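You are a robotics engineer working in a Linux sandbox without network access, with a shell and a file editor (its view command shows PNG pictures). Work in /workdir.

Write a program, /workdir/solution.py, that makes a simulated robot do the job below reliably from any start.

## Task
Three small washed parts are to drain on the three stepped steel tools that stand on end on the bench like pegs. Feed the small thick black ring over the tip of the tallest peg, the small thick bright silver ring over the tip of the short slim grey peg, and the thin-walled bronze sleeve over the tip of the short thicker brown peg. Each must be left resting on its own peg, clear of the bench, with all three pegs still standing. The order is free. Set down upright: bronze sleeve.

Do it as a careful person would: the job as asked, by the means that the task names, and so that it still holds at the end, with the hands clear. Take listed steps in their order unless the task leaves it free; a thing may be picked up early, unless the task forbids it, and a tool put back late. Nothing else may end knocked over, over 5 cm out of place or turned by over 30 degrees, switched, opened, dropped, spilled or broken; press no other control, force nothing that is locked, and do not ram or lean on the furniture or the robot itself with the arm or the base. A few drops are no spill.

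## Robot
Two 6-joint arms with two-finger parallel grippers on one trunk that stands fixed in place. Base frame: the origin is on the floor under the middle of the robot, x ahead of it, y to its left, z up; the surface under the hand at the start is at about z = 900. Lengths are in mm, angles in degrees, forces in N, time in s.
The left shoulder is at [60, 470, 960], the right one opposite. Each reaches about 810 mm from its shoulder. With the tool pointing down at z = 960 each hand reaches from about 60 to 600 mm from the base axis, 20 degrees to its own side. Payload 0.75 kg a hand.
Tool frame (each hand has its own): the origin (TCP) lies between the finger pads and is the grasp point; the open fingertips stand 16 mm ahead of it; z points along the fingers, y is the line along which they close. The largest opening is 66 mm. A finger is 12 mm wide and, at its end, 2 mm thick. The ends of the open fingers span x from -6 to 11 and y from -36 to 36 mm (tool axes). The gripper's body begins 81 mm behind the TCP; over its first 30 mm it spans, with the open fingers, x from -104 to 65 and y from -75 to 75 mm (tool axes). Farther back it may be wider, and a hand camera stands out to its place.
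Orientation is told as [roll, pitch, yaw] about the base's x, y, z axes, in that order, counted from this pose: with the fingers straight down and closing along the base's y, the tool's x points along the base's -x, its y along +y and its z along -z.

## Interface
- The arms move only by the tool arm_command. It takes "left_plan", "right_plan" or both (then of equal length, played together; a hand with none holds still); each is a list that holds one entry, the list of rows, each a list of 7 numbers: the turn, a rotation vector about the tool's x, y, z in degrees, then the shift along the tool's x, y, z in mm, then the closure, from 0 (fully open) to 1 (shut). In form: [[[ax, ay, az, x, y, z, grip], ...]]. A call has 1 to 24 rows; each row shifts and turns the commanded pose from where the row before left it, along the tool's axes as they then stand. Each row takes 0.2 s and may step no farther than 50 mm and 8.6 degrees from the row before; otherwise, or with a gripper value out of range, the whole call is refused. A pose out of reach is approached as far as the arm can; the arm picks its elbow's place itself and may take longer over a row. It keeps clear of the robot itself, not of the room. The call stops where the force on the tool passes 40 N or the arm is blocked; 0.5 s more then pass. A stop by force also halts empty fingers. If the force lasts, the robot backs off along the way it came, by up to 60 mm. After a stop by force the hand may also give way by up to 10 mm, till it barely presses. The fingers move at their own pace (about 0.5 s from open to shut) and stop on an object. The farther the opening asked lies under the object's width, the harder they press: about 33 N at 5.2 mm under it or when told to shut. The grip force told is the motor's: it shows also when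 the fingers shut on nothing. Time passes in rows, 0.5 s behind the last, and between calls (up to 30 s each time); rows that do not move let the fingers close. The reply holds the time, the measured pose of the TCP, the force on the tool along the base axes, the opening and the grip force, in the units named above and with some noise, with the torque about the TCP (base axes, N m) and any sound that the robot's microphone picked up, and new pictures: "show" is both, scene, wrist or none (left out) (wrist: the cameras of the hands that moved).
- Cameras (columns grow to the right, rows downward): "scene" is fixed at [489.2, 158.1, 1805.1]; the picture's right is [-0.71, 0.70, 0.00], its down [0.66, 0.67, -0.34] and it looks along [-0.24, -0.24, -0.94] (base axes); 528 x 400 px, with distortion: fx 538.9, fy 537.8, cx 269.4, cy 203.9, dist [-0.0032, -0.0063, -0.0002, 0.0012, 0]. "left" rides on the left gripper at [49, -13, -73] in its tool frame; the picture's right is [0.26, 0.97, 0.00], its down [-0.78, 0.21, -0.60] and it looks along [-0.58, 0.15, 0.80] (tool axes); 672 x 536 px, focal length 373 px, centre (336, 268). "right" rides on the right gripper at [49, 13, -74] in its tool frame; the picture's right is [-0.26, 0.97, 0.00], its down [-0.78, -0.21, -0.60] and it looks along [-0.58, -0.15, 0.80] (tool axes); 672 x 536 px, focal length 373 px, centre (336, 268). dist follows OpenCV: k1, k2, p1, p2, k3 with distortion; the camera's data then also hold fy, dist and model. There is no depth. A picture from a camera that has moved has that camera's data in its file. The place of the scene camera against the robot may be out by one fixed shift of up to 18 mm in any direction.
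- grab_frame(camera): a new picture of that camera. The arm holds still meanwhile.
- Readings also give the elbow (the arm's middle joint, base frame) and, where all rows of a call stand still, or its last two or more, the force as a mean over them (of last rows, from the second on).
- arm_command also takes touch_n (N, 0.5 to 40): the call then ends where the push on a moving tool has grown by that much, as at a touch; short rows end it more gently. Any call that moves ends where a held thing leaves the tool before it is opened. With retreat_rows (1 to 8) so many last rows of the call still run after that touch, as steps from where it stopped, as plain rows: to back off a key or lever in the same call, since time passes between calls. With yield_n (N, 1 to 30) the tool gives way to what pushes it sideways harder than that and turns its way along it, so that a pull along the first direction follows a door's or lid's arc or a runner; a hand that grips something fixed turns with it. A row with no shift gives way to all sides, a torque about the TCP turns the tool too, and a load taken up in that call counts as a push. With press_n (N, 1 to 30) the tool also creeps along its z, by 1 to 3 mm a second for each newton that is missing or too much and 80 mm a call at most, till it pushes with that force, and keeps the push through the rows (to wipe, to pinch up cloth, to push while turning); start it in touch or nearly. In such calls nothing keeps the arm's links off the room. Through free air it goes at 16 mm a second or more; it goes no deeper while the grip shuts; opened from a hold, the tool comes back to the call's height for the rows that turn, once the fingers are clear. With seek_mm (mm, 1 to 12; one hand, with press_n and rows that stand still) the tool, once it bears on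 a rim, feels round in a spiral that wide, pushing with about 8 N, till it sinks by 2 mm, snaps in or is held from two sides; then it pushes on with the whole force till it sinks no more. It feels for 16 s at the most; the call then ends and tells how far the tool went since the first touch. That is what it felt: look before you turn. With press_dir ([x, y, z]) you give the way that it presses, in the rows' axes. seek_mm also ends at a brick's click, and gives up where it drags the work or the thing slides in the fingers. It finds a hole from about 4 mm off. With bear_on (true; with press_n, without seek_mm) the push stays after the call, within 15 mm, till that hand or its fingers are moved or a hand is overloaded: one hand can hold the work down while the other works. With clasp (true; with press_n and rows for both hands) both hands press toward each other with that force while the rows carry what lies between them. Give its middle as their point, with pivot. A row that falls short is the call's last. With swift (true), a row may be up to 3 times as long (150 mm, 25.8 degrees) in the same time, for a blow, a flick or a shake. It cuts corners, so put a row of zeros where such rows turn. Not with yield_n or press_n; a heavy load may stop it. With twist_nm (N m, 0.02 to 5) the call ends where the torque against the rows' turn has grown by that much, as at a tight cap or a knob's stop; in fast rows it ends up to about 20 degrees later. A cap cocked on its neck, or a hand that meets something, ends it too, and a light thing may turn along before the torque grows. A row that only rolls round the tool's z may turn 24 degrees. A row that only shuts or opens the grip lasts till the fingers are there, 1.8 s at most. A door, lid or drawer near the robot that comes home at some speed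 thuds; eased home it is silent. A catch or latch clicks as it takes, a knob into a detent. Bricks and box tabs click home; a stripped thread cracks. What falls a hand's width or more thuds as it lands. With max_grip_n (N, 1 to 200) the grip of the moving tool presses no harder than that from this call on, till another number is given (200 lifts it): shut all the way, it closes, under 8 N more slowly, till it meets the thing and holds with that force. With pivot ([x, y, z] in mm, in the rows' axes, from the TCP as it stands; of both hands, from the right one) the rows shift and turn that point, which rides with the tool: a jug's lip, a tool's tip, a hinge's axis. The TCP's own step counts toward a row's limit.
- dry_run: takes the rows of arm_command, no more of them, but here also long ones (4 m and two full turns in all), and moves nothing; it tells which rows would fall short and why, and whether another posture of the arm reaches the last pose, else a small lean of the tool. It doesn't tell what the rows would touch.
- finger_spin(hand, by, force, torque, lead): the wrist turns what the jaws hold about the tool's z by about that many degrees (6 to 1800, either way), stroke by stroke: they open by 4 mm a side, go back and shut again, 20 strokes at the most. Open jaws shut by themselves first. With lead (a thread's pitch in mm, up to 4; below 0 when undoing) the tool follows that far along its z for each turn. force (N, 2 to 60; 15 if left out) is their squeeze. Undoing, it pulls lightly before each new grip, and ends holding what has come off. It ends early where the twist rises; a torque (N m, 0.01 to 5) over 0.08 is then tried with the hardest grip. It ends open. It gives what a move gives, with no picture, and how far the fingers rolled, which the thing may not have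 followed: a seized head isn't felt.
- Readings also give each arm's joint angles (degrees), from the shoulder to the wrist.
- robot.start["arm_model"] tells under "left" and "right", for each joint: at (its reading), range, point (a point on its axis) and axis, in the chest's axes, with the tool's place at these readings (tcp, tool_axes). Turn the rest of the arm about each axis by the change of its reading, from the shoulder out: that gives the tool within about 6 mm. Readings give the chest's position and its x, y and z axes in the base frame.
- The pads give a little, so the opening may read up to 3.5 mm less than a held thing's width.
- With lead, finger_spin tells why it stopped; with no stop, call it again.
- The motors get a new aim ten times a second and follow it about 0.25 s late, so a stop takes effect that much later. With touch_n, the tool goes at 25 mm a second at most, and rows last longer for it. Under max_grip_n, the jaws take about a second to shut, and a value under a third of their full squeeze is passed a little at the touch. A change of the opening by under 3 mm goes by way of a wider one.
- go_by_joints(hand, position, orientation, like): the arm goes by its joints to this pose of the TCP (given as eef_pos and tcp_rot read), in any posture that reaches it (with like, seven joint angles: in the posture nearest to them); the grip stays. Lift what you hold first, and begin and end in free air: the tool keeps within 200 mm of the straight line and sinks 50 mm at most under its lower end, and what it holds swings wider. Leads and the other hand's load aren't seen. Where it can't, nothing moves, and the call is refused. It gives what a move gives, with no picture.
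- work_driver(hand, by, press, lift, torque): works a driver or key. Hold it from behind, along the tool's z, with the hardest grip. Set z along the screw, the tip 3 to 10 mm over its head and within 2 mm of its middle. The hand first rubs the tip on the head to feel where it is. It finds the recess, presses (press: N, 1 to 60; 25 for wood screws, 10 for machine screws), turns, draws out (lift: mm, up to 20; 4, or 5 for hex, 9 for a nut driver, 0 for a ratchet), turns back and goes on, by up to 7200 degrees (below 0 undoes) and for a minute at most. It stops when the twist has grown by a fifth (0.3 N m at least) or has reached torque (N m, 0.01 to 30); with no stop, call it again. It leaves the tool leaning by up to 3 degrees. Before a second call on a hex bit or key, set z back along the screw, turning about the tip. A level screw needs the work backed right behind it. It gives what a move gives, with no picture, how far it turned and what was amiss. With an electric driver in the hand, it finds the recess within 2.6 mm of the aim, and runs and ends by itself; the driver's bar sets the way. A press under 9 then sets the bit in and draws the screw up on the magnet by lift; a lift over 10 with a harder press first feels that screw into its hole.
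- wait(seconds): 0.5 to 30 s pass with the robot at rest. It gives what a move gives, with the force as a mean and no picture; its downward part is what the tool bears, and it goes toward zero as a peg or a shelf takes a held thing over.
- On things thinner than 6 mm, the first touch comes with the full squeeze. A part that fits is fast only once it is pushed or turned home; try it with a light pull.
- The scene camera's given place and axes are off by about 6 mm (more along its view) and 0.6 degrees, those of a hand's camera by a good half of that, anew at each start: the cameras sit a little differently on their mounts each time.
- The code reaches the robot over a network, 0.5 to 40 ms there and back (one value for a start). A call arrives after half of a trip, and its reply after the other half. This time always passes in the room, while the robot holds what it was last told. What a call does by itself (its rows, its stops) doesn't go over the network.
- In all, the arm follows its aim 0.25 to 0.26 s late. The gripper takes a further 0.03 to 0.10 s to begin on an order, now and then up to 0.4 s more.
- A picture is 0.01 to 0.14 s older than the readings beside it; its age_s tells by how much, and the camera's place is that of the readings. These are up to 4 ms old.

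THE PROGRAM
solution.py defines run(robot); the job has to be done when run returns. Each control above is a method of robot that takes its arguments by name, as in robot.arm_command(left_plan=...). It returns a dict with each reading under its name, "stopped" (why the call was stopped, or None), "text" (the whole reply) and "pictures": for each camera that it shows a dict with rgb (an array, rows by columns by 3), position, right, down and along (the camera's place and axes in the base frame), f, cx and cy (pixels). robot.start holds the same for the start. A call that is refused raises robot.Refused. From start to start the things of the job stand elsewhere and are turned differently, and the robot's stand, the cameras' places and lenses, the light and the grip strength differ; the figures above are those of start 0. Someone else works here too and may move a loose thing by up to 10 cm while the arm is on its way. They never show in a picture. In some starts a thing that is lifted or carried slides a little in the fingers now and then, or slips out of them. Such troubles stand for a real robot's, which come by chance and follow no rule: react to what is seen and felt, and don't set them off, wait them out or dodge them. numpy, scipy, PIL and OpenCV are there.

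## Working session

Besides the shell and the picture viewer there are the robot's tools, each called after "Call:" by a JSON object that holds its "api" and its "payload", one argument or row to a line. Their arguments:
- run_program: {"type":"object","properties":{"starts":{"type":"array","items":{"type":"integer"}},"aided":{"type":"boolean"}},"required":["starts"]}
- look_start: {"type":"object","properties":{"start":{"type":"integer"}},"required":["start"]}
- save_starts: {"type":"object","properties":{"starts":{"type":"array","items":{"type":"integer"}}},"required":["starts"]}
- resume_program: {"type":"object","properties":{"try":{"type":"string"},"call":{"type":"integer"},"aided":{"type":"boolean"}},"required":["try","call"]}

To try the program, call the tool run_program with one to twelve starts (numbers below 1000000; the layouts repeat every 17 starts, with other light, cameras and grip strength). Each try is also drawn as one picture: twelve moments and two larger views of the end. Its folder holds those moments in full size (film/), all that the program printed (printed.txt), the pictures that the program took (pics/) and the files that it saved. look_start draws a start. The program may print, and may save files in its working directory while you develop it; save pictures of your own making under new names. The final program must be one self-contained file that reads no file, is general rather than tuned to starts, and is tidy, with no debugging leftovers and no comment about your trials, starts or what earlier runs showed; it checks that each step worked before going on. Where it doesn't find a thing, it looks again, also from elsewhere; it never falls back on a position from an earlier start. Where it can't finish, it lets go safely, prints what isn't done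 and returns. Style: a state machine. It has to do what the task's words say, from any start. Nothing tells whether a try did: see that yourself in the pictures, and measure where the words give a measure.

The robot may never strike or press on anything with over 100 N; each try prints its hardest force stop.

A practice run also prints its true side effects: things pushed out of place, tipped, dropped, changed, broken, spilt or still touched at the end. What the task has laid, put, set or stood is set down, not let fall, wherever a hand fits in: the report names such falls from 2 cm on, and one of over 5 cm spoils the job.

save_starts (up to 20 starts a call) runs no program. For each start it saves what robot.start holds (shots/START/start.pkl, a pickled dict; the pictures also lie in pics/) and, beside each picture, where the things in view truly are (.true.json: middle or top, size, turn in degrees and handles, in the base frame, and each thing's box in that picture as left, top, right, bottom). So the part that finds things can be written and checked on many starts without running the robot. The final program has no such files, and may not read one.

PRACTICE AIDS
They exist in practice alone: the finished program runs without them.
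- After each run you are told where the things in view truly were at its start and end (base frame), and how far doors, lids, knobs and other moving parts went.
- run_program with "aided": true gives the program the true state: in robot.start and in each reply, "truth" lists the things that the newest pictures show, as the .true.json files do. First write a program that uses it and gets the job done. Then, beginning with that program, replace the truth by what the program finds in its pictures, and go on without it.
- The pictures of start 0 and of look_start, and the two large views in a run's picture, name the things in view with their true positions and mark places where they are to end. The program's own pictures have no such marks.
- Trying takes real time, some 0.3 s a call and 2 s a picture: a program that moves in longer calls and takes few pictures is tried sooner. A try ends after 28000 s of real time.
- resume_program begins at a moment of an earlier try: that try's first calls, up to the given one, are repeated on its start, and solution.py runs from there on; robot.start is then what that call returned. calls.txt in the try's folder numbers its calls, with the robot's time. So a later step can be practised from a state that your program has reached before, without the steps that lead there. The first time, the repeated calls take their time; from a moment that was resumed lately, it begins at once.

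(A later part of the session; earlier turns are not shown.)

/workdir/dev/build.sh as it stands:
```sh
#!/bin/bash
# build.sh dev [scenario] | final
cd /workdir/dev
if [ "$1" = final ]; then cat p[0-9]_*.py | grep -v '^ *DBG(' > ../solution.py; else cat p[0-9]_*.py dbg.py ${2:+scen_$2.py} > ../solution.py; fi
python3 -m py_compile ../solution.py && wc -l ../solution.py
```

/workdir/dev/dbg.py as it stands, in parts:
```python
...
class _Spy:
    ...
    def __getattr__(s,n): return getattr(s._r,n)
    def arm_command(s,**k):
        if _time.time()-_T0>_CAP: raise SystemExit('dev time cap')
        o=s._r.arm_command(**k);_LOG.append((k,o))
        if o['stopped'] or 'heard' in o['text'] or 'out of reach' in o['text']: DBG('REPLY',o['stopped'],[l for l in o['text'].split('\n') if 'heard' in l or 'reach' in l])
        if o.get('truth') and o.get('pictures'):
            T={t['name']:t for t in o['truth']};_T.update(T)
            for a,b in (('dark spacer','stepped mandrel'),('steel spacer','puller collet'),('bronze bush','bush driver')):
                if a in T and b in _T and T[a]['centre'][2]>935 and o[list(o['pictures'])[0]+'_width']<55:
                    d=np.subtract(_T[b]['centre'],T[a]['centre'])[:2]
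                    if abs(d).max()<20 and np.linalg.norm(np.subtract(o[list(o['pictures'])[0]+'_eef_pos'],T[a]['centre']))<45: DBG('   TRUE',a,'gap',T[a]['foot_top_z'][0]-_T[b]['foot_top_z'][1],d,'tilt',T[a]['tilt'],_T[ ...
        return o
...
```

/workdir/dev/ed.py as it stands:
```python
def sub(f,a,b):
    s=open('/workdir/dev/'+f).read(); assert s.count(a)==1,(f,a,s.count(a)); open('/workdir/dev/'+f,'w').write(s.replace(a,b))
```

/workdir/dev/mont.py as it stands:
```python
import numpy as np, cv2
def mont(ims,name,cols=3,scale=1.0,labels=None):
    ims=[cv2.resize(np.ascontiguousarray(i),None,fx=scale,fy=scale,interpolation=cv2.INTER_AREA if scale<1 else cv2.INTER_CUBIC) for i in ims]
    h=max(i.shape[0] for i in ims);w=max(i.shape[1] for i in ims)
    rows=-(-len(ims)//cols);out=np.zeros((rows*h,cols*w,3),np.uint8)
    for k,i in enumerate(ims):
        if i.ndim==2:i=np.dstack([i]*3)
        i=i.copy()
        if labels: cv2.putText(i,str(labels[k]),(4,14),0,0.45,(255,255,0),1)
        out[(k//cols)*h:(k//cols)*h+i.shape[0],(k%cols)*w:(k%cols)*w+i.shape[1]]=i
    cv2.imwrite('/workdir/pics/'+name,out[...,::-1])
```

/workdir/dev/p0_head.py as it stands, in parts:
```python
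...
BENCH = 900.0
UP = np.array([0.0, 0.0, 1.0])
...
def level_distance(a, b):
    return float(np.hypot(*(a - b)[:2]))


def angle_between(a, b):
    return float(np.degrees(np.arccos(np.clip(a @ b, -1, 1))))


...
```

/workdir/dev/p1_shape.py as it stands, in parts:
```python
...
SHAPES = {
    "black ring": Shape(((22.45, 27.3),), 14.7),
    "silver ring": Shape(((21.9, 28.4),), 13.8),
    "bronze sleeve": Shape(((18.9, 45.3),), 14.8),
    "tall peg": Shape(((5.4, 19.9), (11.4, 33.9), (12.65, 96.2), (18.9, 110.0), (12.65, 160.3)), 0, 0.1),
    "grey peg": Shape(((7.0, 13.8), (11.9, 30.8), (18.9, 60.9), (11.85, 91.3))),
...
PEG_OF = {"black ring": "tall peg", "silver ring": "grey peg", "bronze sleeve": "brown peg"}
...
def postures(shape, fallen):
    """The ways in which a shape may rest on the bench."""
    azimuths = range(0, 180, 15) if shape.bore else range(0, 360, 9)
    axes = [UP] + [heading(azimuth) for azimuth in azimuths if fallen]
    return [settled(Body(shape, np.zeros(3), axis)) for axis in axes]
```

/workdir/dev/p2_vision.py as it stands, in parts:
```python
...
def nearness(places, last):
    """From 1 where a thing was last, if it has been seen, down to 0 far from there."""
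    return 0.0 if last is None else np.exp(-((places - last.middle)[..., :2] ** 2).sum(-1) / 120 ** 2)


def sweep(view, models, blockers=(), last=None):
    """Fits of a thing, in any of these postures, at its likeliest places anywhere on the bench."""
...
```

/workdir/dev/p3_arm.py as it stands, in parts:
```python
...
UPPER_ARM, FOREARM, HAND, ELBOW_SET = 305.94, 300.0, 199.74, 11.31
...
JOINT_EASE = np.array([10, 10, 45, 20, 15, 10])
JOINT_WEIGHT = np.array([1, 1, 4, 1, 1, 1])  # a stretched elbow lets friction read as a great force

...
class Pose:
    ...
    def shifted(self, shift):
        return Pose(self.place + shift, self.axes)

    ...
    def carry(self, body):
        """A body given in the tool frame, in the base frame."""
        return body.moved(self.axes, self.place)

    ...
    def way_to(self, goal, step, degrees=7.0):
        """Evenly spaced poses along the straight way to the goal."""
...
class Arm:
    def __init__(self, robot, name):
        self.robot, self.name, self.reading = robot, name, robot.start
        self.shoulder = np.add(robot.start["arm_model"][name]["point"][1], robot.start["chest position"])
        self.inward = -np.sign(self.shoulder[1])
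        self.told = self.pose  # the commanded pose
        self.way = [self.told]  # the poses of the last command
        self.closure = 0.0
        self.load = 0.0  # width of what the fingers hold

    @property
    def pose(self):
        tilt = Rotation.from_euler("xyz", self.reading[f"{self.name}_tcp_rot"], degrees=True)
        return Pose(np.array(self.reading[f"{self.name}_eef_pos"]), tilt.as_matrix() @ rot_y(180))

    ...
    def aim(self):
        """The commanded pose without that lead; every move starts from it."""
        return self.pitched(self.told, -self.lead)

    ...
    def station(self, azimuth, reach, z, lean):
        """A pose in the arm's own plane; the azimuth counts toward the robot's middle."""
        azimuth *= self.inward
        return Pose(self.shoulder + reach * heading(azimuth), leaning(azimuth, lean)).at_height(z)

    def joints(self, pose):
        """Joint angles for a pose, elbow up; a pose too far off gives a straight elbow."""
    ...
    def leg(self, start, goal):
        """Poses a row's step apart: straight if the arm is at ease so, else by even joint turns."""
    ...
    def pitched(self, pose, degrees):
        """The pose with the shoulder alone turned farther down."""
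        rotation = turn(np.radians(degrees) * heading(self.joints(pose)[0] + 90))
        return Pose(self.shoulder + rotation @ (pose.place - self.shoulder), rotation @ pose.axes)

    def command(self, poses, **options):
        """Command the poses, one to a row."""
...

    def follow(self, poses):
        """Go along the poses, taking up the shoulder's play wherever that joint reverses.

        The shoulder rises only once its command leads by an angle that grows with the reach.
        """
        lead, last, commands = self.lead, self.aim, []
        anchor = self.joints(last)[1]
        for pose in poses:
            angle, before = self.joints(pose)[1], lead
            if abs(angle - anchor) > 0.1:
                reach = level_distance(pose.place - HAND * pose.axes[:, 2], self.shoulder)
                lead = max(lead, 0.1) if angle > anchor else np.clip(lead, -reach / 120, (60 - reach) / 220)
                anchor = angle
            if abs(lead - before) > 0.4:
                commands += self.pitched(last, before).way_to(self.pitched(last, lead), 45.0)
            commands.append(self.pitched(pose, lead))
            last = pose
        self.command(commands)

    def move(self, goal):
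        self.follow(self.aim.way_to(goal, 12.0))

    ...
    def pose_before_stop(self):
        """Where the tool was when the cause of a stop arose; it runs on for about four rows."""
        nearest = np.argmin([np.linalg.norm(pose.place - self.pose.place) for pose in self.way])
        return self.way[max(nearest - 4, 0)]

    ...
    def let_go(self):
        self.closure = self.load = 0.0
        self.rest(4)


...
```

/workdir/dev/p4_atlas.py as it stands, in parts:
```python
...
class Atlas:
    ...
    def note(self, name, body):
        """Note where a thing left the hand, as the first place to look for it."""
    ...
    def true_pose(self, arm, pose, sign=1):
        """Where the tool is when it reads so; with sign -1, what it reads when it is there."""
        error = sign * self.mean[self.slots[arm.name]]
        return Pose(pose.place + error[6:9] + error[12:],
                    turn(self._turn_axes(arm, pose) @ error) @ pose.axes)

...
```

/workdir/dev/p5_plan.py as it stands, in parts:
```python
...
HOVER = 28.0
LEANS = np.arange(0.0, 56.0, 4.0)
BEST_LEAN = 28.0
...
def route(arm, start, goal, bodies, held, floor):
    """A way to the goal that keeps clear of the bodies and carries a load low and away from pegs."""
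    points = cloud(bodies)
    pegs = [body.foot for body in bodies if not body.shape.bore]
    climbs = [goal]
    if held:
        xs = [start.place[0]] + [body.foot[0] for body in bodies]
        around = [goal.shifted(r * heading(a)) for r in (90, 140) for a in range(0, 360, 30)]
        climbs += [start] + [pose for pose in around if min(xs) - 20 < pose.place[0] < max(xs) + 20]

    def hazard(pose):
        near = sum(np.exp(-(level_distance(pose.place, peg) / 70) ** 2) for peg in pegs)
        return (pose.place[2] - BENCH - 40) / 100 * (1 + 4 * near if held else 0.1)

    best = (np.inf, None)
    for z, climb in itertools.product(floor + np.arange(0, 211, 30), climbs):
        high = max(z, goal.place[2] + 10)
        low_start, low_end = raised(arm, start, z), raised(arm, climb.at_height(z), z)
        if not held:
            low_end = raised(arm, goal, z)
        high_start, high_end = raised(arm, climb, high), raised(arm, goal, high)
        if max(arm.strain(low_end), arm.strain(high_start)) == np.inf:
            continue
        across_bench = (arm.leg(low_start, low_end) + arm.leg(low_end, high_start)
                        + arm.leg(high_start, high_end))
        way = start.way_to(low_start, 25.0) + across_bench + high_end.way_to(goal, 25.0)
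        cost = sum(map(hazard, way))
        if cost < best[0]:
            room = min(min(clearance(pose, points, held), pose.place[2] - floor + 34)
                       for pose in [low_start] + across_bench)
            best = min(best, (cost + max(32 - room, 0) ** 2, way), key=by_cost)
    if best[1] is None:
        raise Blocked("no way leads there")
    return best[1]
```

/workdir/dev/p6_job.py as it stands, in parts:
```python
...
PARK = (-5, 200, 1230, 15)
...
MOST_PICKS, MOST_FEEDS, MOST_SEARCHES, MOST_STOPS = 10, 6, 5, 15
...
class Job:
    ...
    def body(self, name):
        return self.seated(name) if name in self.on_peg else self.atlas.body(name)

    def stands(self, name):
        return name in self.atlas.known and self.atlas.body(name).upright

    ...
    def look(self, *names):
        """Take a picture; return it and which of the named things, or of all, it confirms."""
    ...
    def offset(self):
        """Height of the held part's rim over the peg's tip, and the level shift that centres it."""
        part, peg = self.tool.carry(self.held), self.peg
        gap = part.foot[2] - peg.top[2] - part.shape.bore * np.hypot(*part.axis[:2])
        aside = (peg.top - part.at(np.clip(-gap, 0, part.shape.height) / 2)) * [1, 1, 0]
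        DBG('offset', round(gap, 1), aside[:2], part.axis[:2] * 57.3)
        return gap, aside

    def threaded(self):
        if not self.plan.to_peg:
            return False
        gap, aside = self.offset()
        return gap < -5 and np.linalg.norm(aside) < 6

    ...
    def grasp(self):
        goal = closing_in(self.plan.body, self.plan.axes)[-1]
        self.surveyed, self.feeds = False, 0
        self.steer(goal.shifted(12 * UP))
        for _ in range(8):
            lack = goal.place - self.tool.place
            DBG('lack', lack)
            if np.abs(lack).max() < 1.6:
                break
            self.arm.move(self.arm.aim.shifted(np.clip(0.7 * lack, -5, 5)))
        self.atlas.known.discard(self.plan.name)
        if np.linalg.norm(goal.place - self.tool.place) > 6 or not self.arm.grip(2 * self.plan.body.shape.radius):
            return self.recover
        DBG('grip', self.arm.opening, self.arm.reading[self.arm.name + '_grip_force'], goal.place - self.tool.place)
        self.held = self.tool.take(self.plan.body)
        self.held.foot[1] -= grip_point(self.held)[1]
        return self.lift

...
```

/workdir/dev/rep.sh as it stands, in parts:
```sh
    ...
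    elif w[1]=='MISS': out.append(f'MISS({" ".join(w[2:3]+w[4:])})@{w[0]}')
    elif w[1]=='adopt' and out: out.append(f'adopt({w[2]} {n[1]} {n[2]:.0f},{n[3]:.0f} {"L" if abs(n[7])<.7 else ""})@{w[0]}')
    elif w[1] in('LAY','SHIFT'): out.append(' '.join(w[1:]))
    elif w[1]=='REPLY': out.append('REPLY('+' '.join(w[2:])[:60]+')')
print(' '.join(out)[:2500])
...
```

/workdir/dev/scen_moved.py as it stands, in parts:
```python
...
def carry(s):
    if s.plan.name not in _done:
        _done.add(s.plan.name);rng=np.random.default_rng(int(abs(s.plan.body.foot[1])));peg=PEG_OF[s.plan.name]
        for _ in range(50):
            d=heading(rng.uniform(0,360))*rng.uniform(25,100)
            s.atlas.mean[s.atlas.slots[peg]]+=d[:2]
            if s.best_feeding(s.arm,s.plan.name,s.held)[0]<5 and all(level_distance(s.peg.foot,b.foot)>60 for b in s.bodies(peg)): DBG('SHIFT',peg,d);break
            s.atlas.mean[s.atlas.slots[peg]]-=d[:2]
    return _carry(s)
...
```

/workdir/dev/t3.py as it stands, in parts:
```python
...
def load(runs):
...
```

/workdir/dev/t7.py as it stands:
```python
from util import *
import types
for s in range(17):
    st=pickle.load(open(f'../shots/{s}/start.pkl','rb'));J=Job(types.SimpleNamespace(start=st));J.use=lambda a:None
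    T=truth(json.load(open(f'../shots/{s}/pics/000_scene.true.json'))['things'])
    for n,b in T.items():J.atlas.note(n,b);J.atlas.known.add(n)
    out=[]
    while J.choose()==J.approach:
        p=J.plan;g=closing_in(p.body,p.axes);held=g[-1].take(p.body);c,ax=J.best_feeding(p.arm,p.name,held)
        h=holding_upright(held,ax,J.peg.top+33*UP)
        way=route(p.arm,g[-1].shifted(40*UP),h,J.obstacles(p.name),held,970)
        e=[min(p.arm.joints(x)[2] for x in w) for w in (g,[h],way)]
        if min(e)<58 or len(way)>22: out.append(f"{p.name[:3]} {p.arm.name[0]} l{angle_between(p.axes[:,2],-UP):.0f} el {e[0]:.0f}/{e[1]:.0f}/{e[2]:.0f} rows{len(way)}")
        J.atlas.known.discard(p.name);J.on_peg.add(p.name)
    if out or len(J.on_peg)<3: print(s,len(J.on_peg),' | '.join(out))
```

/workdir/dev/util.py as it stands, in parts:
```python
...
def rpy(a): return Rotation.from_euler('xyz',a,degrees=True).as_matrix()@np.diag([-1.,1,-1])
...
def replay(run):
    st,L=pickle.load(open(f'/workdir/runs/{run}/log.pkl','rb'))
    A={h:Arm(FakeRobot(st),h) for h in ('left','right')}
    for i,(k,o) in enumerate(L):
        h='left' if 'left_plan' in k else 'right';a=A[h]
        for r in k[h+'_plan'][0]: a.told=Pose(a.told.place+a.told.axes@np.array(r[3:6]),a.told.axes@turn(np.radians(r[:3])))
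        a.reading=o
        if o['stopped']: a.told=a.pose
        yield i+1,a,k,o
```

```bash
cd /workdir/dev && cat > e1.py <<'E'
from ed import sub
sub('p3_arm.py','''    def follow(self, poses):''','''    def reset(self):
        """Set the command anew, as it is not known exactly at the start or after a stop."""
        place, orientation, angles = (self.reading[f"{self.name}_{key}"]
                                      for key in ("eef_pos", "tcp_rot", "joint angles"))
        self.told = self.pose.shifted(10 * UP)
        self.reading = self.robot.go_by_joints(hand=self.name, position=self.told.place.tolist(),
                                               orientation=orientation, like=angles)

    def follow(self, poses):''')
sub('p3_arm.py','''        place, orientation, angles = (self.reading[f"{self.name}_{key}"]
                                      for key in ("eef_pos", "tcp_rot", "joint angles"))
        self.told = self.pose.shifted(10 * UP)
        self.reading = self.robot.go_by_joints(hand=self.name, position=self.told.place.tolist(),
                                               orientation=orientation, like=angles)
''','''        goal = self.pose.shifted(10 * UP)
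        self.reading = self.robot.go_by_joints(hand=self.name, position=goal.place.tolist(),
                                               orientation=self.reading[f"{self.name}_tcp_rot"],
                                               like=self.reading[f"{self.name}_joint angles"])
        self.told = goal
''')
sub('dbg.py','''    def arm_command(s,**k):''','''    def go_by_joints(s,**k):
        o=s._r.go_by_joints(**k);_LOG.append((k,o));return o
    def arm_command(s,**k):''')
sub('util.py','''        h='left' if 'left_plan' in k''','''        if 'hand' in k:
            a=A[k['hand']];a.told=Pose(np.array(k['position']),rpy(k['orientation']));a.reading=o;continue
        h='left' if 'left_plan' in k''')
E
python3 e1.py; cat > scen_sync.py <<'E'

def run(robot):
    R=[]
    for h in ('right','left'):
        a=Arm(robot,h);a.reset();a.command(a.leg(a.told,a.station(*PARK)));R.append(a)
    out=[]
    for a in R:
        for reach,lean in ((260,10),(360,15),(460,25),(540,28),(600,36),(640,44)):
            S=a.station(52,reach,1150,lean)
            a.command(a.leg(a.told,a.pitched(S,-8)))
            for k,(p,q) in enumerate(((-8,-3),(-3,-2),(-2,-1),(-1,-7),(-7,-8),(-8,-9))):
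                try: a.command(a.told.way_to(a.pitched(S,q),15))
                except Blocked: a.reset();continue
                out.append([a.inward,level_distance(S.place-HAND*S.axes[:,2],a.shoulder),k,*(a.joints(a.told)-a.joints(a.pose))])
        a.command(a.leg(a.told,a.station(*PARK)))
    np.save('leads.npy',out)
E
./build.sh dev sync
```

```text
1473 ../solution.py
```

Call:
{"api": "run_program", "payload": {
  "starts": [15,9,26],
  "aided": true
}}

```text
start 15: the program ran to its end; ended at 97 s after 90 calls; force stops 0; side effects: none; picture: runs/014_start15/film.png
truly, at the start (base frame, mm): dark spacer middle [407.0, 154.0, 913.0], turned 172.0 degrees; stepped mandrel middle [341.0, 66.0, 980.0], turned 8.0 degrees; steel spacer middle [329.0, -129.0, 914.0], turned -71.0 degrees; puller collet middle [503.0, 14.0, 945.0], turned 157.0 degrees; bronze bush middle [357.0, -259.0, 922.0], turned 148.0 degrees; bush driver middle [484.0, -196.0, 946.0], turned -10.0 degrees; red shop rag middle [396.0, 521.0, 901.0], its own corners [[297.0, 610.0, 901.0], [307.0, 428.0, 901.0], [492.0, 440.0, 902.0], [480.0, 622.0, 901.0]], 92% lying open; inspection cover middle [400.0, 310.0, 904.0], turned -90.0 degrees; gauge needle middle [652.0, 417.0, 1063.0], turned to -0.0 degrees (shut 0.0, open 270.0); oil seal middle [580.0, 530.0, 926.0], slid to 0.0 (shut 0.0, open 8.0); seal carrier middle [580.0, 530.0, 912.0], turned -90.0 degrees; pliers handle middle [541.0, -212.0, 906.0], turned to -0.0 degrees (shut 0.0, open 14.0); wire brush middle [380.0, 820.0, 920.0], turned -90.0 degrees; gauge lifter middle [680.0, 391.0, 1011.0], slid to -0.0 (shut 0.0, open 20.0); circlip pliers middle [571.0, -231.0, 905.0], turned -90.0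 degrees
truly, at the end (base frame, mm): dark spacer middle [407.0, 154.0, 913.0], turned 172.0 degrees; stepped mandrel middle [341.0, 66.0, 980.0], turned 8.0 degrees; steel spacer middle [329.0, -129.0, 914.0], turned -71.0 degrees; puller collet middle [503.0, 14.0, 945.0], turned 157.0 degrees; bronze bush middle [357.0, -259.0, 922.0], turned 148.0 degrees; bush driver middle [484.0, -196.0, 946.0], turned -10.0 degrees; red shop rag middle [396.0, 521.0, 901.0], its own corners [[297.0, 610.0, 901.0], [307.0, 428.0, 901.0], [492.0, 440.0, 902.0], [480.0, 622.0, 901.0]], 92% lying open; inspection cover middle [400.0, 310.0, 904.0], turned -90.0 degrees; gauge needle middle [652.0, 417.0, 1063.0], turned to -0.0 degrees (shut 0.0, open 270.0); oil seal middle [580.0, 530.0, 926.0], slid to 0.0 (shut 0.0, open 8.0); wire brush middle [380.0, 820.0, 920.0], turned -90.0 degrees
truly, parts that move: gauge needle turns from 0 (shut) to 270 (open) degrees: -0 at the start, -0 to -0 on the way, -0 at the end; oil seal slides from 0 (shut) to 8 (open) mm: 0 at the start, 0 to 0 on the way, 0 at the end; pliers handle turns from 0 (shut) to 14 (open) degrees: -0 at the start, -0 to -0 on the way, -0 at the end; gauge lifter slides from 0 (shut) to 20 (open) mm: -0 at the start, -0 to -0 on the way, -0 at the end

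start 9: the program ran to its end; ended at 97 s after 90 calls; force stops 0; side effects: none; picture: runs/014_start9/film.png
truly, at the start (base frame, mm): dark spacer middle [490.0, 156.0, 913.0], turned 113.0 degrees; stepped mandrel middle [496.0, 38.0, 980.0], turned 8.0 degrees; steel spacer middle [447.0, -88.0, 914.0], turned -156.0 degrees; puller collet middle [581.0, -36.0, 945.0], turned 110.0 degrees; bronze bush middle [457.0, -315.0, 922.0], turned 138.0 degrees; bush driver middle [563.0, -217.0, 946.0], turned -21.0 degrees; red shop rag middle [496.0, 471.0, 901.0], its own corners [[397.0, 560.0, 901.0], [407.0, 378.0, 901.0], [592.0, 390.0, 902.0], [580.0, 572.0, 901.0]], 92% lying open; inspection cover middle [500.0, 260.0, 904.0], turned -90.0 degrees; wire brush middle [480.0, 770.0, 920.0], turned -90.0 degrees; pliers handle middle [641.0, -262.0, 906.0], turned to -0.0 degrees (shut 0.0, open 14.0)
truly, at the end (base frame, mm): dark spacer middle [490.0, 156.0, 913.0], turned 113.0 degrees; stepped mandrel middle [496.0, 38.0, 980.0], turned 8.0 degrees; steel spacer middle [447.0, -88.0, 914.0], turned -156.0 degrees; puller collet middle [581.0, -36.0, 945.0], turned 110.0 degrees; bronze bush middle [457.0, -315.0, 922.0], turned 138.0 degrees; bush driver middle [563.0, -217.0, 946.0], turned -21.0 degrees; red shop rag middle [496.0, 471.0, 901.0], its own corners [[397.0, 560.0, 901.0], [407.0, 378.0, 901.0], [592.0, 390.0, 902.0], [580.0, 572.0, 901.0]], 92% lying open
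truly, parts that move: pliers handle turns from 0 (shut) to 14 (open) degrees: -0 at the start, -0 to -0 on the way, -0 at the end

start 26: the program ran to its end; ended at 99 s after 90 calls; force stops 0; side effects: none; picture: runs/014_start26/film.png
truly, at the start (base frame, mm): dark spacer middle [490.0, 156.0, 913.0], turned 113.0 degrees; stepped mandrel middle [496.0, 38.0, 980.0], turned 8.0 degrees; steel spacer middle [447.0, -88.0, 914.0], turned -156.0 degrees; puller collet middle [581.0, -36.0, 945.0], turned 110.0 degrees; bronze bush middle [457.0, -315.0, 922.0], turned 138.0 degrees; bush driver middle [563.0, -217.0, 946.0], turned -21.0 degrees; red shop rag middle [496.0, 471.0, 901.0], its own corners [[397.0, 560.0, 901.0], [407.0, 377.0, 901.0], [592.0, 390.0, 902.0], [580.0, 572.0, 901.0]], 92% lying open; inspection cover middle [500.0, 260.0, 904.0], turned -90.0 degrees; wire brush middle [480.0, 770.0, 920.0], turned -90.0 degrees
truly, at the end (base frame, mm): dark spacer middle [490.0, 156.0, 913.0], turned 113.0 degrees; stepped mandrel middle [496.0, 38.0, 980.0], turned 8.0 degrees; steel spacer middle [447.0, -88.0, 914.0], turned -156.0 degrees; puller collet middle [581.0, -36.0, 945.0], turned 110.0 degrees; bronze bush middle [457.0, -315.0, 922.0], turned 138.0 degrees; bush driver middle [563.0, -217.0, 946.0], turned -21.0 degrees; red shop rag middle [496.0, 471.0, 901.0], its own corners [[397.0, 560.0, 901.0], [407.0, 377.0, 901.0], [592.0, 390.0, 902.0], [580.0, 572.0, 901.0]], 92% lying open; wire brush middle [480.0, 770.0, 920.0], turned -90.0 degrees
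truly, parts that move: pliers handle turns from 0 (shut) to 14 (open) degrees: -0 at the start, -0 to -0 on the way, -0 at the end
```

```bash
cd /workdir/runs && python3 - <<'E'
import numpy as np,glob
np.set_printoptions(precision=1,suppress=True,linewidth=200)
E=[]
for f in sorted(glob.glob('014_*/leads.npy')):
    A=np.load(f);rs=sorted(set(A[:,1].round()));E.append(A)
    for h in (1,-1):
        g=lambda ks,j:np.array([A[(A[:,0]==h)&(A[:,1].round()==r)&np.isin(A[:,2],ks),3+j].mean() for r in rs])
        print(f[4:11],h,'down',g([0,1,2],1),'up',g([3,4,5],1))
print(rs);A=np.vstack(E);print(A[:,3:].mean(0),A[:,3:].std(0))
E
```

```text
start15 1 down [ 0.2  0.  -0.1 -0.1  0.   0.4] up [-1.2 -1.5 -1.9 -2.6 -2.7 -2.4]
start15 -1 down [ 0.3  0.2 -0.   0.1 -0.5 -0.2] up [-1.  -1.5 -1.6 -2.6 -2.7 -2.5]
start26 1 down [ 0.3  0.6 -0.4  0.3 -0.   0.4] up [-0.8 -1.4 -1.5 -2.2 -2.5 -0.8]
start26 -1 down [ 0.3  0.1  0.3  0.2  0.  -0.7] up [-1.2 -1.5 -1.6 -2.1 -2.9 -2.1]
start9/ 1 down [ 0.2  0.1 -0.1  0.   0.2 -0.1] up [-0.9 -1.5 -1.9 -2.3 -2.3 -1.9]
start9/ -1 down [ 0.3  0.2 -0.   0.   0.   0.2] up [-0.9 -1.5 -1.9 -2.1 -2.4 -2.1]
[np.float64(225.0), np.float64(308.0), np.float64(376.0), np.float64(446.0), np.float64(483.0), np.float64(501.0)]
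[-0.  -0.9 -0.8 -0.   0.1  0. ] [0.1 1.1 0.6 0.1 0.4 0.2]
```

```bash
cd /workdir/dev && cat > e1.py <<'E'
from ed import sub
sub('p3_arm.py','max(lead, 0.1) if angle > anchor else np.clip(lead, -reach / 120, (60 - reach) / 220)','max(lead, -0.1) if angle > anchor else np.clip(lead, -reach / 140, (30 - reach) / 210)')
sub('p3_arm.py','[1, 1, 4, 1, 1, 1]','[1, 1, 3, 1, 1, 1]')
sub('p3_arm.py','''        self.told = self.pose  # the commanded pose
        self.way = [self.told]  # the poses of the last command
        self.closure = 0.0
        self.load = 0.0  # width''','''        self.told = self.pose   # the commanded pose
        self.adrift = True      # at the start and after a stop, that pose is known only roughly
        self.way = [self.told]  # the poses of the last command
        self.closure = 0.0
        self.load = 0.0         # width''')
sub('p3_arm.py','''                self.told = self.pose
''','''                self.told, self.adrift = self.pose, True
''')
sub('p3_arm.py','''        """Set the command anew, as it is not known exactly at the start or after a stop."""
        goal = self.pose.shifted(10 * UP)
''','''        """Set the command to a known pose, just above the tool."""
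        goal, self.adrift = self.pose.shifted(12 * UP), False
''')
sub('p2_vision.py','''((places - last.middle)[..., :2]''','''((places - last)[..., :2]''')
sub('p5_plan.py','LEANS = np.arange(0.0, 56.0, 4.0)','LEANS = range(0, 49, 4)')
sub('p5_plan.py','''    climbs = [goal]
    if held:
        xs = [start.place[0]] + [body.foot[0] for body in bodies]
''','''    xs = [start.place[0]] + [body.foot[0] for body in bodies]
    climbs = [goal]
    if held:
''')
sub('p5_plan.py','''        near = sum(np.exp(-(level_distance(pose.place, peg) / 70) ** 2) for peg in pegs)
        return (pose.place[2] - BENCH - 40) / 100 * (1 + 4 * near if held else 0.1)
''','''        """What a slip would risk here, by the height, the pegs and the bench's near edge."""
        distances = [level_distance(pose.place, peg) for peg in pegs] + [pose.place[0] - min(xs) + 50]
        near = np.exp(-(np.maximum(distances, 0) / 70) ** 2).sum()
        return (pose.place[2] - BENCH - 40) / 100 * (1 + 4 * near if held else 0.1)
''')
sub('p5_plan.py','''        cost = sum(map(hazard, way))
''','''        cost = sum(map(hazard, way)) + 8 * min(max(map(arm.strain, way)), 5)
''')
sub('p5_plan.py','''and carries a load low and away from pegs."""''','''and carries a load where a fall harms least."""')
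J='p6_job.py'
sub(J,'''MOST_PICKS, MOST_FEEDS''','''WORK_MARGIN = (110, 250)  # beyond this much around where the things first stood, the bench is cluttered
MOST_PICKS, MOST_FEEDS''')
sub(J,'''        self.floor = BENCH + 70
''','''        self.caution = 0.0   # extra height for travel after a stopped move
''')
sub(J,'''            last = self.atlas.body(name) if name in self.atlas.posture else None
            for fit in sweep(view, postures(SHAPES[name], fallen or last), self.blockers(view, name), last):
                if fit.shown > 0.6:
''','''            last = self.atlas.left_at.get(name, self.homes.get(name))
            models = postures(SHAPES[name], fallen or name in self.atlas.posture)
            for fit in sweep(view, models, self.blockers(view, name), last):
                if fit.shown > 0.6 and self.in_work_area(fit.body.middle):
''')
sub(J,'''    def blockers(self, view, name):''','''    def in_work_area(self, place):
        if len(self.homes) < 4:
            return True
        homes = np.array(list(self.homes.values()))
        return all(np.abs(place - np.clip(place, homes.min(0), homes.max(0)))[:2] < WORK_MARGIN)

    def blockers(self, view, name):''')
sub(J,'''        unseen = any(peg not in self.atlas.posture for peg in PEG_OF.values())
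        floor = max(self.floor, BENCH + (220 if unseen else 0 if self.held else 100))
''','''        """Go round or over the known things, and well over any peg whose place is not known."""
        if self.arm.adrift:
            self.arm.reset()
        unknown = [SHAPES[peg].height + 60 for peg in PEG_OF.values() if peg in self.missing]
        floor = BENCH + max(unknown + [self.caution + (70 if self.held else 100)])
''')
sub(J,'if not self.held and level_distance(place, self.arm.shoulder) > 640','if level_distance(place, self.arm.shoulder) > 640')
sub(J,'''set(self.atlas.posture) - ({self.plan.name} if self.held else set()), []''','''set(self.atlas.posture), []''')
sub(J,'''            arms = [self.arm] + [arm for arm in self.arms if arm is not self.arm and not self.held]
''','''            arms = sorted(self.arms, key=lambda arm: arm is not self.arm)
''')
sub(J,'return self.carry if self.held else self.choose','return self.choose')
sub(J,'''        options = []
        for name in sorted''','''        if self.stops > MOST_STOPS:
            return self.withdraw
        options = []
        for name in sorted''')
sub(J,'''        if self.plan.name in self.look(self.plan.name)[1] and self.slid < 8:
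            return self.carry
        self.plan.to_peg = False
        return self.lower
''','''        seen = self.look(self.plan.name)[1]
        return self.carry if self.plan.name in seen and self.slid < 8 else self.lower
''')
sub(J,'''        for _ in range(4):
            seen = self.look(peg)[1]
            if self.plan.name not in seen or self.slid > 14:
                return self.set_down
            if peg not in seen:
                return self.survey
            gap, aside = self.offset()
            if gap > 15 and np.linalg.norm(aside) < 4 and angle_between(self.tool.carry(self.held).axis, UP) < 1.5:
                return self.feed
''','''        for attempt in range(4):
            seen = self.look(peg)[1]
            if attempt and peg not in seen:
                self.atlas.known.discard(peg)
            if self.plan.name not in seen or self.slid > 14 or not self.stands(peg):
                return self.set_down
            gap, aside = self.offset()
            tilt = angle_between(self.tool.carry(self.held).axis, UP)
            if peg in seen and gap > 15 and np.linalg.norm(aside) < 4 and tilt < 1.5:
                break
''')
sub(J,'''        steps = []
        while len(steps) < 40:''','''        self.plan.to_peg, steps = False, []
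        while len(steps) < 60:''')
sub(J,'''        self.held = None
        self.arm.let_go()
        self.arm.move(self.arm.aim.shifted(12 * UP))''','''        self.held, self.caution = None, 0.0
        self.arm.let_go()
        self.arm.move(self.arm.aim.shifted(12 * UP))''')
sub(J,'return self.choose if name in self.look()[1] else self.survey','return self.choose if name in self.look()[1] and not self.sought else self.survey')
sub(J,'''        if self.stops > MOST_STOPS:
            return self.report
        if self.held and self.arm.holding:
            self.floor += 40
            return self.release if self.threaded() else self.carry
        if self.held:
            tool = self.atlas.true_pose(self.arm, self.arm.pose_before_stop())
            self.atlas.note(self.plan.name, tool.carry(self.held))
        self.held = None
        self.arm.let_go()
        return self.survey
''','''        if self.stops > MOST_STOPS + 5:
            return self.report
        if self.held and not self.arm.holding:
            tool = self.atlas.true_pose(self.arm, self.arm.pose_before_stop())
            self.atlas.note(self.plan.name, tool.carry(self.held))
            self.held = None
        else:
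            self.caution = min(self.caution + 40, 120)
        if not self.held:
            self.arm.let_go()
            return self.survey if self.stops <= MOST_STOPS else self.withdraw
        if self.threaded():
            return self.release
        return self.carry if self.stops <= MOST_STOPS else self.lower
''')
E
python3 e1.py; python3 t7.py; sed -i "s/        for _ in range(50):/        for _ in range(50*(len(_done)==2)):/" scen_moved.py; sed -i "s/    elif w\[1\]=='adopt' and out:/    elif w[1]=='adopt' and out and w[-1]=='True':/; s/'REPLY('+' '.join(w\[2:\])\[:60\]/'REPLY('+' '.join(w[4:6]+w[9:12])/" rep.sh; ./build.sh dev moved
```

```text
1 3 bla l l52 el 109/58/56 rows22
3 3 bro r l28 el 105/100/99 rows25 | sil r l20 el 60/60/57 rows20
5 3 bla r l48 el 57/86/52 rows18
6 3 bla l l52 el 115/58/56 rows23 | sil r l44 el 87/53/51 rows15
7 3 bla l l28 el 103/93/90 rows25 | sil r l48 el 87/55/53 rows10
8 3 sil r l32 el 57/67/64 rows27
9 3 sil r l52 el 102/55/53 rows13
10 3 sil r l28 el 50/75/56 rows26
11 3 sil r l52 el 97/57/55 rows16
12 3 bro r l28 el 102/100/98 rows26 | bla l l48 el 119/59/56 rows18
13 3 sil l l40 el 69/64/57 rows15
14 3 bro r l28 el 103/110/108 rows25 | bla l l40 el 59/94/41 rows26
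15 3 sil l l44 el 68/61/27 rows16
16 3 bla l l32 el 107/66/64 rows23 | sil r l48 el 107/61/53 rows22
1469 ../solution.py  File "/workdir/dev/e1.py", line 141
    ''')
    ^
SyntaxError: unterminated triple-quoted string literal (detected at line 141)
```

```bash
cd /workdir/dev && sed -i "s/harms least.\"\"\"')/harms least.\"\"\"''')/" e1.py && python3 e1.py && python3 t7.py && ./build.sh dev moved
```

```text
1 3 bla l l48 el 108/52/49 rows23
3 3 bro r l28 el 105/100/99 rows25 | sil r l20 el 60/60/57 rows20
5 3 sil r l24 el 108/113/82 rows24 | bla r l48 el 57/86/52 rows18
6 3 bla l l48 el 113/51/48 rows23 | sil r l44 el 87/53/51 rows18
7 3 sil r l48 el 87/55/53 rows10
8 3 sil r l32 el 57/67/64 rows25
9 3 bla l l44 el 104/55/52 rows19 | sil r l48 el 104/48/46 rows14
10 3 bla l l40 el 110/57/54 rows17 | sil r l28 el 50/75/56 rows21
11 3 sil r l48 el 98/50/48 rows15
12 3 bro r l28 el 107/100/98 rows24 | bla l l48 el 119/59/50 rows21
13 3 sil l l40 el 69/64/57 rows15
14 3 bro r l28 el 107/110/108 rows27 | bla l l40 el 59/94/41 rows26
15 3 sil l l44 el 68/61/40 rows16
16 3 sil r l48 el 107/61/53 rows19
1487 ../solution.py
```

```bash
cd /workdir/dev && python3 - <<'E'
from ed import sub
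sub('p6_job.py','self.held, self.caution = None, 0.0','self.held = None')
sub('p6_job.py','self.surveyed, self.feeds = False, 0','self.surveyed, self.feeds, self.caution = False, 0, 0.0')
E
./build.sh dev moved
```

```text
1487 ../solution.py
```

Call:
{"api": "run_program", "payload": {
  "starts": [15,11,20,23],
  "aided": true
}}

```text
start 15: the program ran to its end; ended at 704 s after 303 calls; force stops 0; side effects: none; picture: runs/015_start15/film.png
truly, at the start (base frame, mm): dark spacer middle [407.0, 154.0, 913.0], turned 172.0 degrees; stepped mandrel middle [341.0, 66.0, 980.0], turned 8.0 degrees; steel spacer middle [329.0, -129.0, 914.0], turned -71.0 degrees; puller collet middle [503.0, 14.0, 945.0], turned 157.0 degrees; bronze bush middle [357.0, -259.0, 922.0], turned 148.0 degrees; bush driver middle [484.0, -196.0, 946.0], turned -10.0 degrees; red shop rag middle [396.0, 521.0, 901.0], its own corners [[297.0, 610.0, 901.0], [307.0, 428.0, 901.0], [492.0, 440.0, 902.0], [480.0, 622.0, 901.0]], 92% lying open; inspection cover middle [400.0, 310.0, 904.0], turned -90.0 degrees; gauge needle middle [652.0, 417.0, 1063.0], turned to -0.0 degrees (shut 0.0, open 270.0); oil seal middle [580.0, 530.0, 926.0], slid to 0.0 (shut 0.0, open 8.0); seal carrier middle [580.0, 530.0, 912.0], turned -90.0 degrees; pliers handle middle [541.0, -212.0, 906.0], turned to -0.0 degrees (shut 0.0, open 14.0); wire brush middle [380.0, 820.0, 920.0], turned -90.0 degrees; gauge lifter middle [680.0, 391.0, 1011.0], slid to -0.0 (shut 0.0, open 20.0); circlip pliers middle [571.0, -231.0, 905.0], turned -90.0 degrees
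truly, at the end (base frame, mm): dark spacer middle [340.0, 66.0, 1023.0], turned -168.0 degrees; stepped mandrel middle [341.0, 66.0, 980.0], turned 8.0 degrees; steel spacer middle [503.0, 16.0, 975.0], turned -65.0 degrees; puller collet middle [503.0, 14.0, 945.0], turned 157.0 degrees; bronze bush middle [483.0, -196.0, 994.0], turned -171.0 degrees; bush driver middle [484.0, -196.0, 946.0], turned -10.0 degrees; red shop rag middle [396.0, 521.0, 901.0], its own corners [[297.0, 610.0, 901.0], [307.0, 428.0, 901.0], [492.0, 440.0, 902.0], [480.0, 622.0, 901.0]], 92% lying open; inspection cover middle [400.0, 310.0, 904.0], turned -90.0 degrees; oil seal middle [580.0, 530.0, 926.0], slid to 0.0 (shut 0.0, open 8.0)
truly, parts that move: gauge needle turns from 0 (shut) to 270 (open) degrees: -0 at the start, -0 to -0 on the way, -0 at the end; oil seal slides from 0 (shut) to 8 (open) mm: 0 at the start, 0 to 0 on the way, 0 at the end; pliers handle turns from 0 (shut) to 14 (open) degrees: -0 at the start, -0 to -0 on the way, -0 at the end; gauge lifter slides from 0 (shut) to 20 (open) mm: -0 at the start, -0 to -0 on the way, -0 at the end; hosed input shaft turns from 0 (shut) to 360 (open) degrees: -0 at the start, -0 to -0 on the way, -0 at the end
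Interrupted in 'lift': the fingers have lost their load
Interrupted in 'lift': the fingers have lost their load
real 784 cpu 228

start 11: the program ran to its end; ended at 342 s after 206 calls; force stops 0; side effects: none; picture: runs/015_start11/film.png
truly, at the start (base frame, mm): dark spacer middle [480.0, 252.0, 913.0], turned -175.0 degrees; stepped mandrel middle [438.0, 97.0, 980.0], turned -114.0 degrees; steel spacer middle [306.0, 38.0, 914.0], turned -144.0 degrees; puller collet middle [505.0, 32.0, 945.0], turned -111.0 degrees; bronze bush middle [329.0, -150.0, 922.0], turned -114.0 degrees; bush driver middle [394.0, -262.0, 946.0], turned 115.0 degrees; inspection cover middle [400.0, 360.0, 904.0], turned -90.0 degrees; pliers handle middle [541.0, -163.0, 906.0], turned to -0.0 degrees (shut 0.0, open 14.0); circlip pliers middle [571.0, -181.0, 905.0], turned -90.0 degrees
truly, at the end (base frame, mm): dark spacer middle [439.0, 98.0, 1023.0], turned 162.0 degrees; stepped mandrel middle [438.0, 97.0, 980.0], turned -114.0 degrees; steel spacer middle [505.0, 31.0, 975.0], turned -163.0 degrees; puller collet middle [505.0, 32.0, 945.0], turned -111.0 degrees; bronze bush middle [394.0, -262.0, 994.0], turned -128.0 degrees; bush driver middle [394.0, -262.0, 946.0], turned 115.0 degrees; red shop rag middle [396.0, 571.0, 901.0], its own corners [[298.0, 660.0, 901.0], [307.0, 478.0, 901.0], [492.0, 490.0, 902.0], [480.0, 672.0, 901.0]], 92% lying open; inspection cover middle [400.0, 360.0, 904.0], turned -90.0 degrees; bolted input shaft middle [684.0, -535.0, 1112.0], turned to 0.0 degrees (shut 0.0, open 360.0)
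truly, parts that move: pliers handle turns from 0 (shut) to 14 (open) degrees: -0 at the start, -0 to -0 on the way, -0 at the end; bolted input shaft turns from 0 (shut) to 360 (open) degrees: 0 at the start, 0 to 0 on the way, 0 at the end; gauge lifter slides from 0 (shut) to 20 (open) mm: -0 at the start, -0 to -0 on the way, -0 at the end; oil seal slides from 0 (shut) to 8 (open) mm: 0 at the start, 0 to 0 on the way, 0 at the end; hosed input shaft turns from 0 (shut) to 360 (open) degrees: -0 at the start, -0 to -0 on the way, -0 at the end; gauge needle turns from 0 (shut) to 270 (open) degrees: -0 at the start, -0 to -0 on the way, -0 at the end
Interrupted in 'begin': it found no way there; nothing moved
real 406 cpu 67

start 20: the program ran to its end; ended at 295 s after 212 calls; force stops 0; side effects: none; picture: runs/015_start20/film.png
truly, at the start (base frame, mm): dark spacer middle [368.0, 96.0, 913.0], turned -139.0 degrees; stepped mandrel middle [263.0, -12.0, 980.0], turned -84.0 degrees; steel spacer middle [448.0, -152.0, 914.0], turned -48.0 degrees; puller collet middle [428.0, -69.0, 945.0], turned -149.0 degrees; bronze bush middle [346.0, -358.0, 922.0], turned 26.0 degrees; bush driver middle [427.0, -256.0, 946.0], turned 141.0 degrees; red shop rag middle [346.0, 521.0, 901.0], its own corners [[248.0, 610.0, 901.0], [257.0, 428.0, 901.0], [442.0, 440.0, 902.0], [430.0, 622.0, 901.0]], 92% lying open; inspection cover middle [350.0, 310.0, 904.0], turned -90.0 degrees; gauge needle middle [602.0, 417.0, 1063.0], turned to -0.0 degrees (shut 0.0, open 270.0); oil seal middle [530.0, 530.0, 926.0], slid to 0.0 (shut 0.0, open 8.0); pliers handle middle [491.0, -213.0, 906.0], turned to -0.0 degrees (shut 0.0, open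 14.0); seal carrier middle [530.0, 530.0, 912.0], turned -90.0 degrees; circlip pliers middle [521.0, -231.0, 905.0], turned -90.0 degrees; gauge lifter middle [630.0, 391.0, 1011.0], slid to -0.0 (shut 0.0, open 20.0); wire brush middle [330.0, 820.0, 920.0], turned -90.0 degrees; press ram middle [680.0, 630.0, 1148.0], slid to 0.0 (shut 0.0, open 85.0)
truly, at the end (base frame, mm): dark spacer middle [262.0, -12.0, 1023.0], turned -157.0 degrees; stepped mandrel middle [263.0, -12.0, 980.0], turned -84.0 degrees; steel spacer middle [428.0, -69.0, 975.0], turned -110.0 degrees; puller collet middle [428.0, -69.0, 945.0], turned -149.0 degrees; bronze bush middle [428.0, -256.0, 994.0], turned -127.0 degrees; bush driver middle [427.0, -256.0, 946.0], turned 141.0 degrees; red shop rag middle [346.0, 521.0, 901.0], its own corners [[248.0, 610.0, 901.0], [257.0, 428.0, 901.0], [442.0, 440.0, 902.0], [430.0, 622.0, 901.0]], 92% lying open; inspection cover middle [350.0, 310.0, 904.0], turned -90.0 degrees; bolted input shaft middle [634.0, -585.0, 1112.0], turned to 0.0 degrees (shut 0.0, open 360.0); oil seal middle [530.0, 530.0, 926.0], slid to 0.0 (shut 0.0, open 8.0); seal carrier middle [530.0, 530.0, 912.0], turned -90.0 degrees; wire brush middle [330.0, 820.0, 920.0], turned -90.0 degrees; gauge lifter middle [630.0, 391.0, 1011.0], slid to -0.0 (shut 0.0, open 20.0)
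truly, parts that move: gauge needle turns from 0 (shut) to 270 (open) degrees: -0 at the start, -0 to -0 on the way, -0 at the end; oil seal slides from 0 (shut) to 8 (open) mm: 0 at the start, 0 to 0 on the way, 0 at the end; pliers handle turns from 0 (shut) to 14 (open) degrees: -0 at the start, -0 to -0 on the way, -0 at the end; gauge lifter slides from 0 (shut) to 20 (open) mm: -0 at the start, -0 to -0 on the way, -0 at the end; press ram slides from 0 (shut) to 85 (open) mm: 0 at the start, 0 to 0 on the way, 0 at the end; bolted input shaft turns from 0 (shut) to 360 (open) degrees: 0 at the start, 0 to 0 on the way, 0 at the end
real 357 cpu 39

start 23: the program ran to its end; ended at 364 s after 222 calls; force stops 0; side effects: none; picture: runs/015_start23/film.png
truly, at the start (base frame, mm): dark spacer middle [329.0, 136.0, 913.0], turned -28.0 degrees; stepped mandrel middle [520.0, 29.0, 980.0], turned -173.0 degrees; steel spacer middle [334.0, 55.0, 914.0], turned 27.0 degrees; puller collet middle [495.0, -66.0, 945.0], turned 75.0 degrees; bronze bush middle [319.0, -72.0, 922.0], turned -168.0 degrees; bush driver middle [487.0, -155.0, 946.0], turned 80.0 degrees; red shop rag middle [396.0, 471.0, 901.0], its own corners [[297.0, 560.0, 901.0], [307.0, 378.0, 901.0], [492.0, 390.0, 902.0], [480.0, 572.0, 901.0]], 92% lying open; inspection cover middle [400.0, 260.0, 904.0], turned -90.0 degrees; oil seal middle [580.0, 480.0, 926.0], slid to 0.0 (shut 0.0, open 8.0); wire brush middle [380.0, 770.0, 920.0], turned -90.0 degrees; gauge needle middle [652.0, 367.0, 1063.0], turned to -0.0 degrees (shut 0.0, open 270.0); seal carrier middle [580.0, 480.0, 912.0], turned -90.0 degrees; pliers handle middle [541.0, -262.0, 906.0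], turned to -0.0 degrees (shut 0.0, open 14.0); gauge lifter middle [680.0, 341.0, 1011.0], slid to -0.0 (shut 0.0, open 20.0); circlip pliers middle [571.0, -281.0, 905.0], turned -90.0 degrees; press ram middle [730.0, 580.0, 1148.0], slid to 0.0 (shut 0.0, open 85.0)
truly, at the end (base frame, mm): dark spacer middle [519.0, 30.0, 1023.0], turned -37.0 degrees; stepped mandrel middle [520.0, 29.0, 980.0], turned -173.0 degrees; steel spacer middle [494.0, -66.0, 975.0], turned -74.0 degrees; puller collet middle [495.0, -66.0, 945.0], turned 75.0 degrees; bronze bush middle [487.0, -155.0, 994.0], turned 173.0 degrees; bush driver middle [487.0, -155.0, 946.0], turned 80.0 degrees; red shop rag middle [396.0, 471.0, 901.0], its own corners [[297.0, 560.0, 901.0], [307.0, 378.0, 901.0], [492.0, 390.0, 902.0], [480.0, 572.0, 901.0]], 92% lying open; inspection cover middle [400.0, 260.0, 904.0], turned -90.0 degrees; oil seal middle [580.0, 480.0, 926.0], slid to 0.0 (shut 0.0, open 8.0)
truly, parts that move: oil seal slides from 0 (shut) to 8 (open) mm: 0 at the start, 0 to 0 on the way, 0 at the end; gauge needle turns from 0 (shut) to 270 (open) degrees: -0 at the start, -0 to -0 on the way, -0 at the end; pliers handle turns from 0 (shut) to 14 (open) degrees: -0 at the start, -0 to -0 on the way, -0 at the end; gauge lifter slides from 0 (shut) to 20 (open) mm: -0 at the start, -0 to -0 on the way, -0 at the end; press ram slides from 0 (shut) to 85 (open) mm: 0 at the start, 0 to 0 on the way, 0 at the end; hosed input shaft turns from 0 (shut) to 360 (open) degrees: -0 at the start, -0 to -0 on the way, -0 at the end
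Interrupted in 'lift': stopped in row 1 (left hand): the held thing left the tool; the commanded pose is now the measured one
Interrupted in 'carry': stopped in row 14 (left hand): the held thing left the tool; the commanded pose is now the measured one
real 408 cpu 47
```

```bash
cd /workdir/dev && ./rep.sh 015 | cut -c1-420
```

```text
== 015_start11
recover@2 survey@3 adopt(black 0.7 507,248 )@5 adopt(silver 0.71 311,23 )@7 adopt(tall 0.72 445,87 )@9 adopt(brown 0.75 396,-274 )@12 adopt(bronze 0.86 333,-156 )@14 adopt(grey 0.74 510,25 )@16 
  16 bronze sleeve right 0.1 28 True arr(25,3) [entry 0.2 on 0.9 end -19.9 pegtilt 0 held 0.79] 
  52 black ring left 0.3 32 True SHIFT tall peg [-50.3 33. 0. ] MISS(tall 0.2 198 0.58)@68 arr(41,4) MISS(tall 0.2 191 0.44)@70 set_down@70 lower@75 survey@89 MISS(grey 1.0 432 0.38)@93 adopt(tall 0.86 439,87 )@93 adopt(grey 0.85 504,26 )@95 
  98 black ring left 1.3 32 True arr(42,4) [entry 0.4 on 1.3 end -33.1 pegtilt 0 held 0.75] survey@148 
  155 silver ring right 5.6 48 True arr(35,6) [entry 1.0 on 1.0 end -29.6 pegtilt 0 held 0.69] survey@195
== 015_start15

  13 black ring left 0.0 28 True MISS(black 1.0 151 0.16)@18 survey@18 adopt(black 0.9 331,185 )@20 
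  25 bronze sleeve right 0.7 24 True arr(25,6) [entry 0.8 on 1.4 end -20.0 pegtilt 0 held 0.7] 
  61 black ring left 1.4 24 True SHIFT tall peg [68.3 7.7 0. ] MISS(tall 0.37 199 0.18)@77 arr(32,3) MISS(tall 0.36 194 0.21)@79 set_down@79 lower@84 survey@96 adopt(tall 0.86 342,68 )@100 
  105 black ring left 2.0 28 True recover@117 survey@118 adopt(black 0.83 423,157 )@120 
  127 silver ring left 2.3 44 True arr(27,2) [entry 1.2 on 1.5 end -30.2 pegtilt 0 held 0.77] 
  168 black ring left 3.0 28 True recover@180 survey@181 adopt(black 0.82 421,161 )@183 
  190 black ring left 4.0 28 True MISS(grey 0.94 272 0.49)@195 survey@195 adopt(grey 0.62 503,16 )@199 adopt(grey 0.62 504,17 )@201 adopt(grey 0.62 504,17 )@203 adopt(grey 0.62 504,17 )@206 adopt(grey 0.65 503,13 )@219 adopt(silver 0.61 536,44 )@219 MISS(grey 0.71 475 0.5)@225 MISS(grey 0.98 461 0.41)@227 adopt(silver 0.61 538,44 )@236 adopt(silver 0.59 559,-29 )@236 
  236 black ring left 5.0 28 True MISS(grey 0.91 327 0.42)@239 MISS(silver 1.0 402 0.52)@239 survey@239 adopt(grey 0.63 504,15 )@243 
  246 black ring left 6.0 28 True arr(26,2) [entry 0.5 on 1.0 end -48.5 pegtilt 0 held 0.63] survey@295
== 015_start20

  15 black ring left 0.1 28 True arr(29,4) [entry 0.4 on 1.2 end -48.7 pegtilt 0 held 0.81] 
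  61 bronze sleeve right 1.8 28 True SHIFT brown peg [ -8.1 -57.8 0. ] MISS(brown 0.29 174 0.19)@78 arr(29,8) MISS(brown 0.31 166 0.18)@80 set_down@80 lower@85 survey@100 adopt(brown 0.91 422,-254 )@102 
  108 bronze sleeve right 2.7 28 True arr(29,10) back_off@141 arr(31,1) [entry 1.0 on 6.0 end -20.2 pegtilt 0 held 0.63] 
  166 silver ring right 8.1 20 True arr(26,6) [entry 0.9 on 1.6 end -28.9 pegtilt 0 held 0.84] survey@207
== 015_start23

  10 bronze sleeve right 0.0 28 True arr(26,2) [entry 0.4 on 1.2 end -21.0 pegtilt 0 held 0.72] 
  46 black ring left 5.3 48 True SHIFT tall peg [-43.8 52.3 0. ] MISS(tall 0.22 164 0.54)@63 arr(24,4) MISS(tall 0.23 158 0.51)@65 set_down@65 lower@70 survey@82 adopt(tall 0.8 519,31 )@84 
  87 black ring left 6.3 48 True REPLY(row 1 held thing left) recover@101 survey@102 adopt(black 0.92 320,116 )@105 
  108 silver ring right 6.8 44 True arr(16,4) [entry 0.4 on 1.6 end -30.4 pegtilt 0 held 0.67] 
  149 black ring left 7.3 48 True REPLY(row 14 held thing left) recover@164 survey@165 adopt(black 0.93 457,144 )@168 
  171 black ring left 8.0 48 True arr(29,11) [entry 0.7 on 1.3 end -49.4 pegtilt 0 held 0.72] survey@216
```

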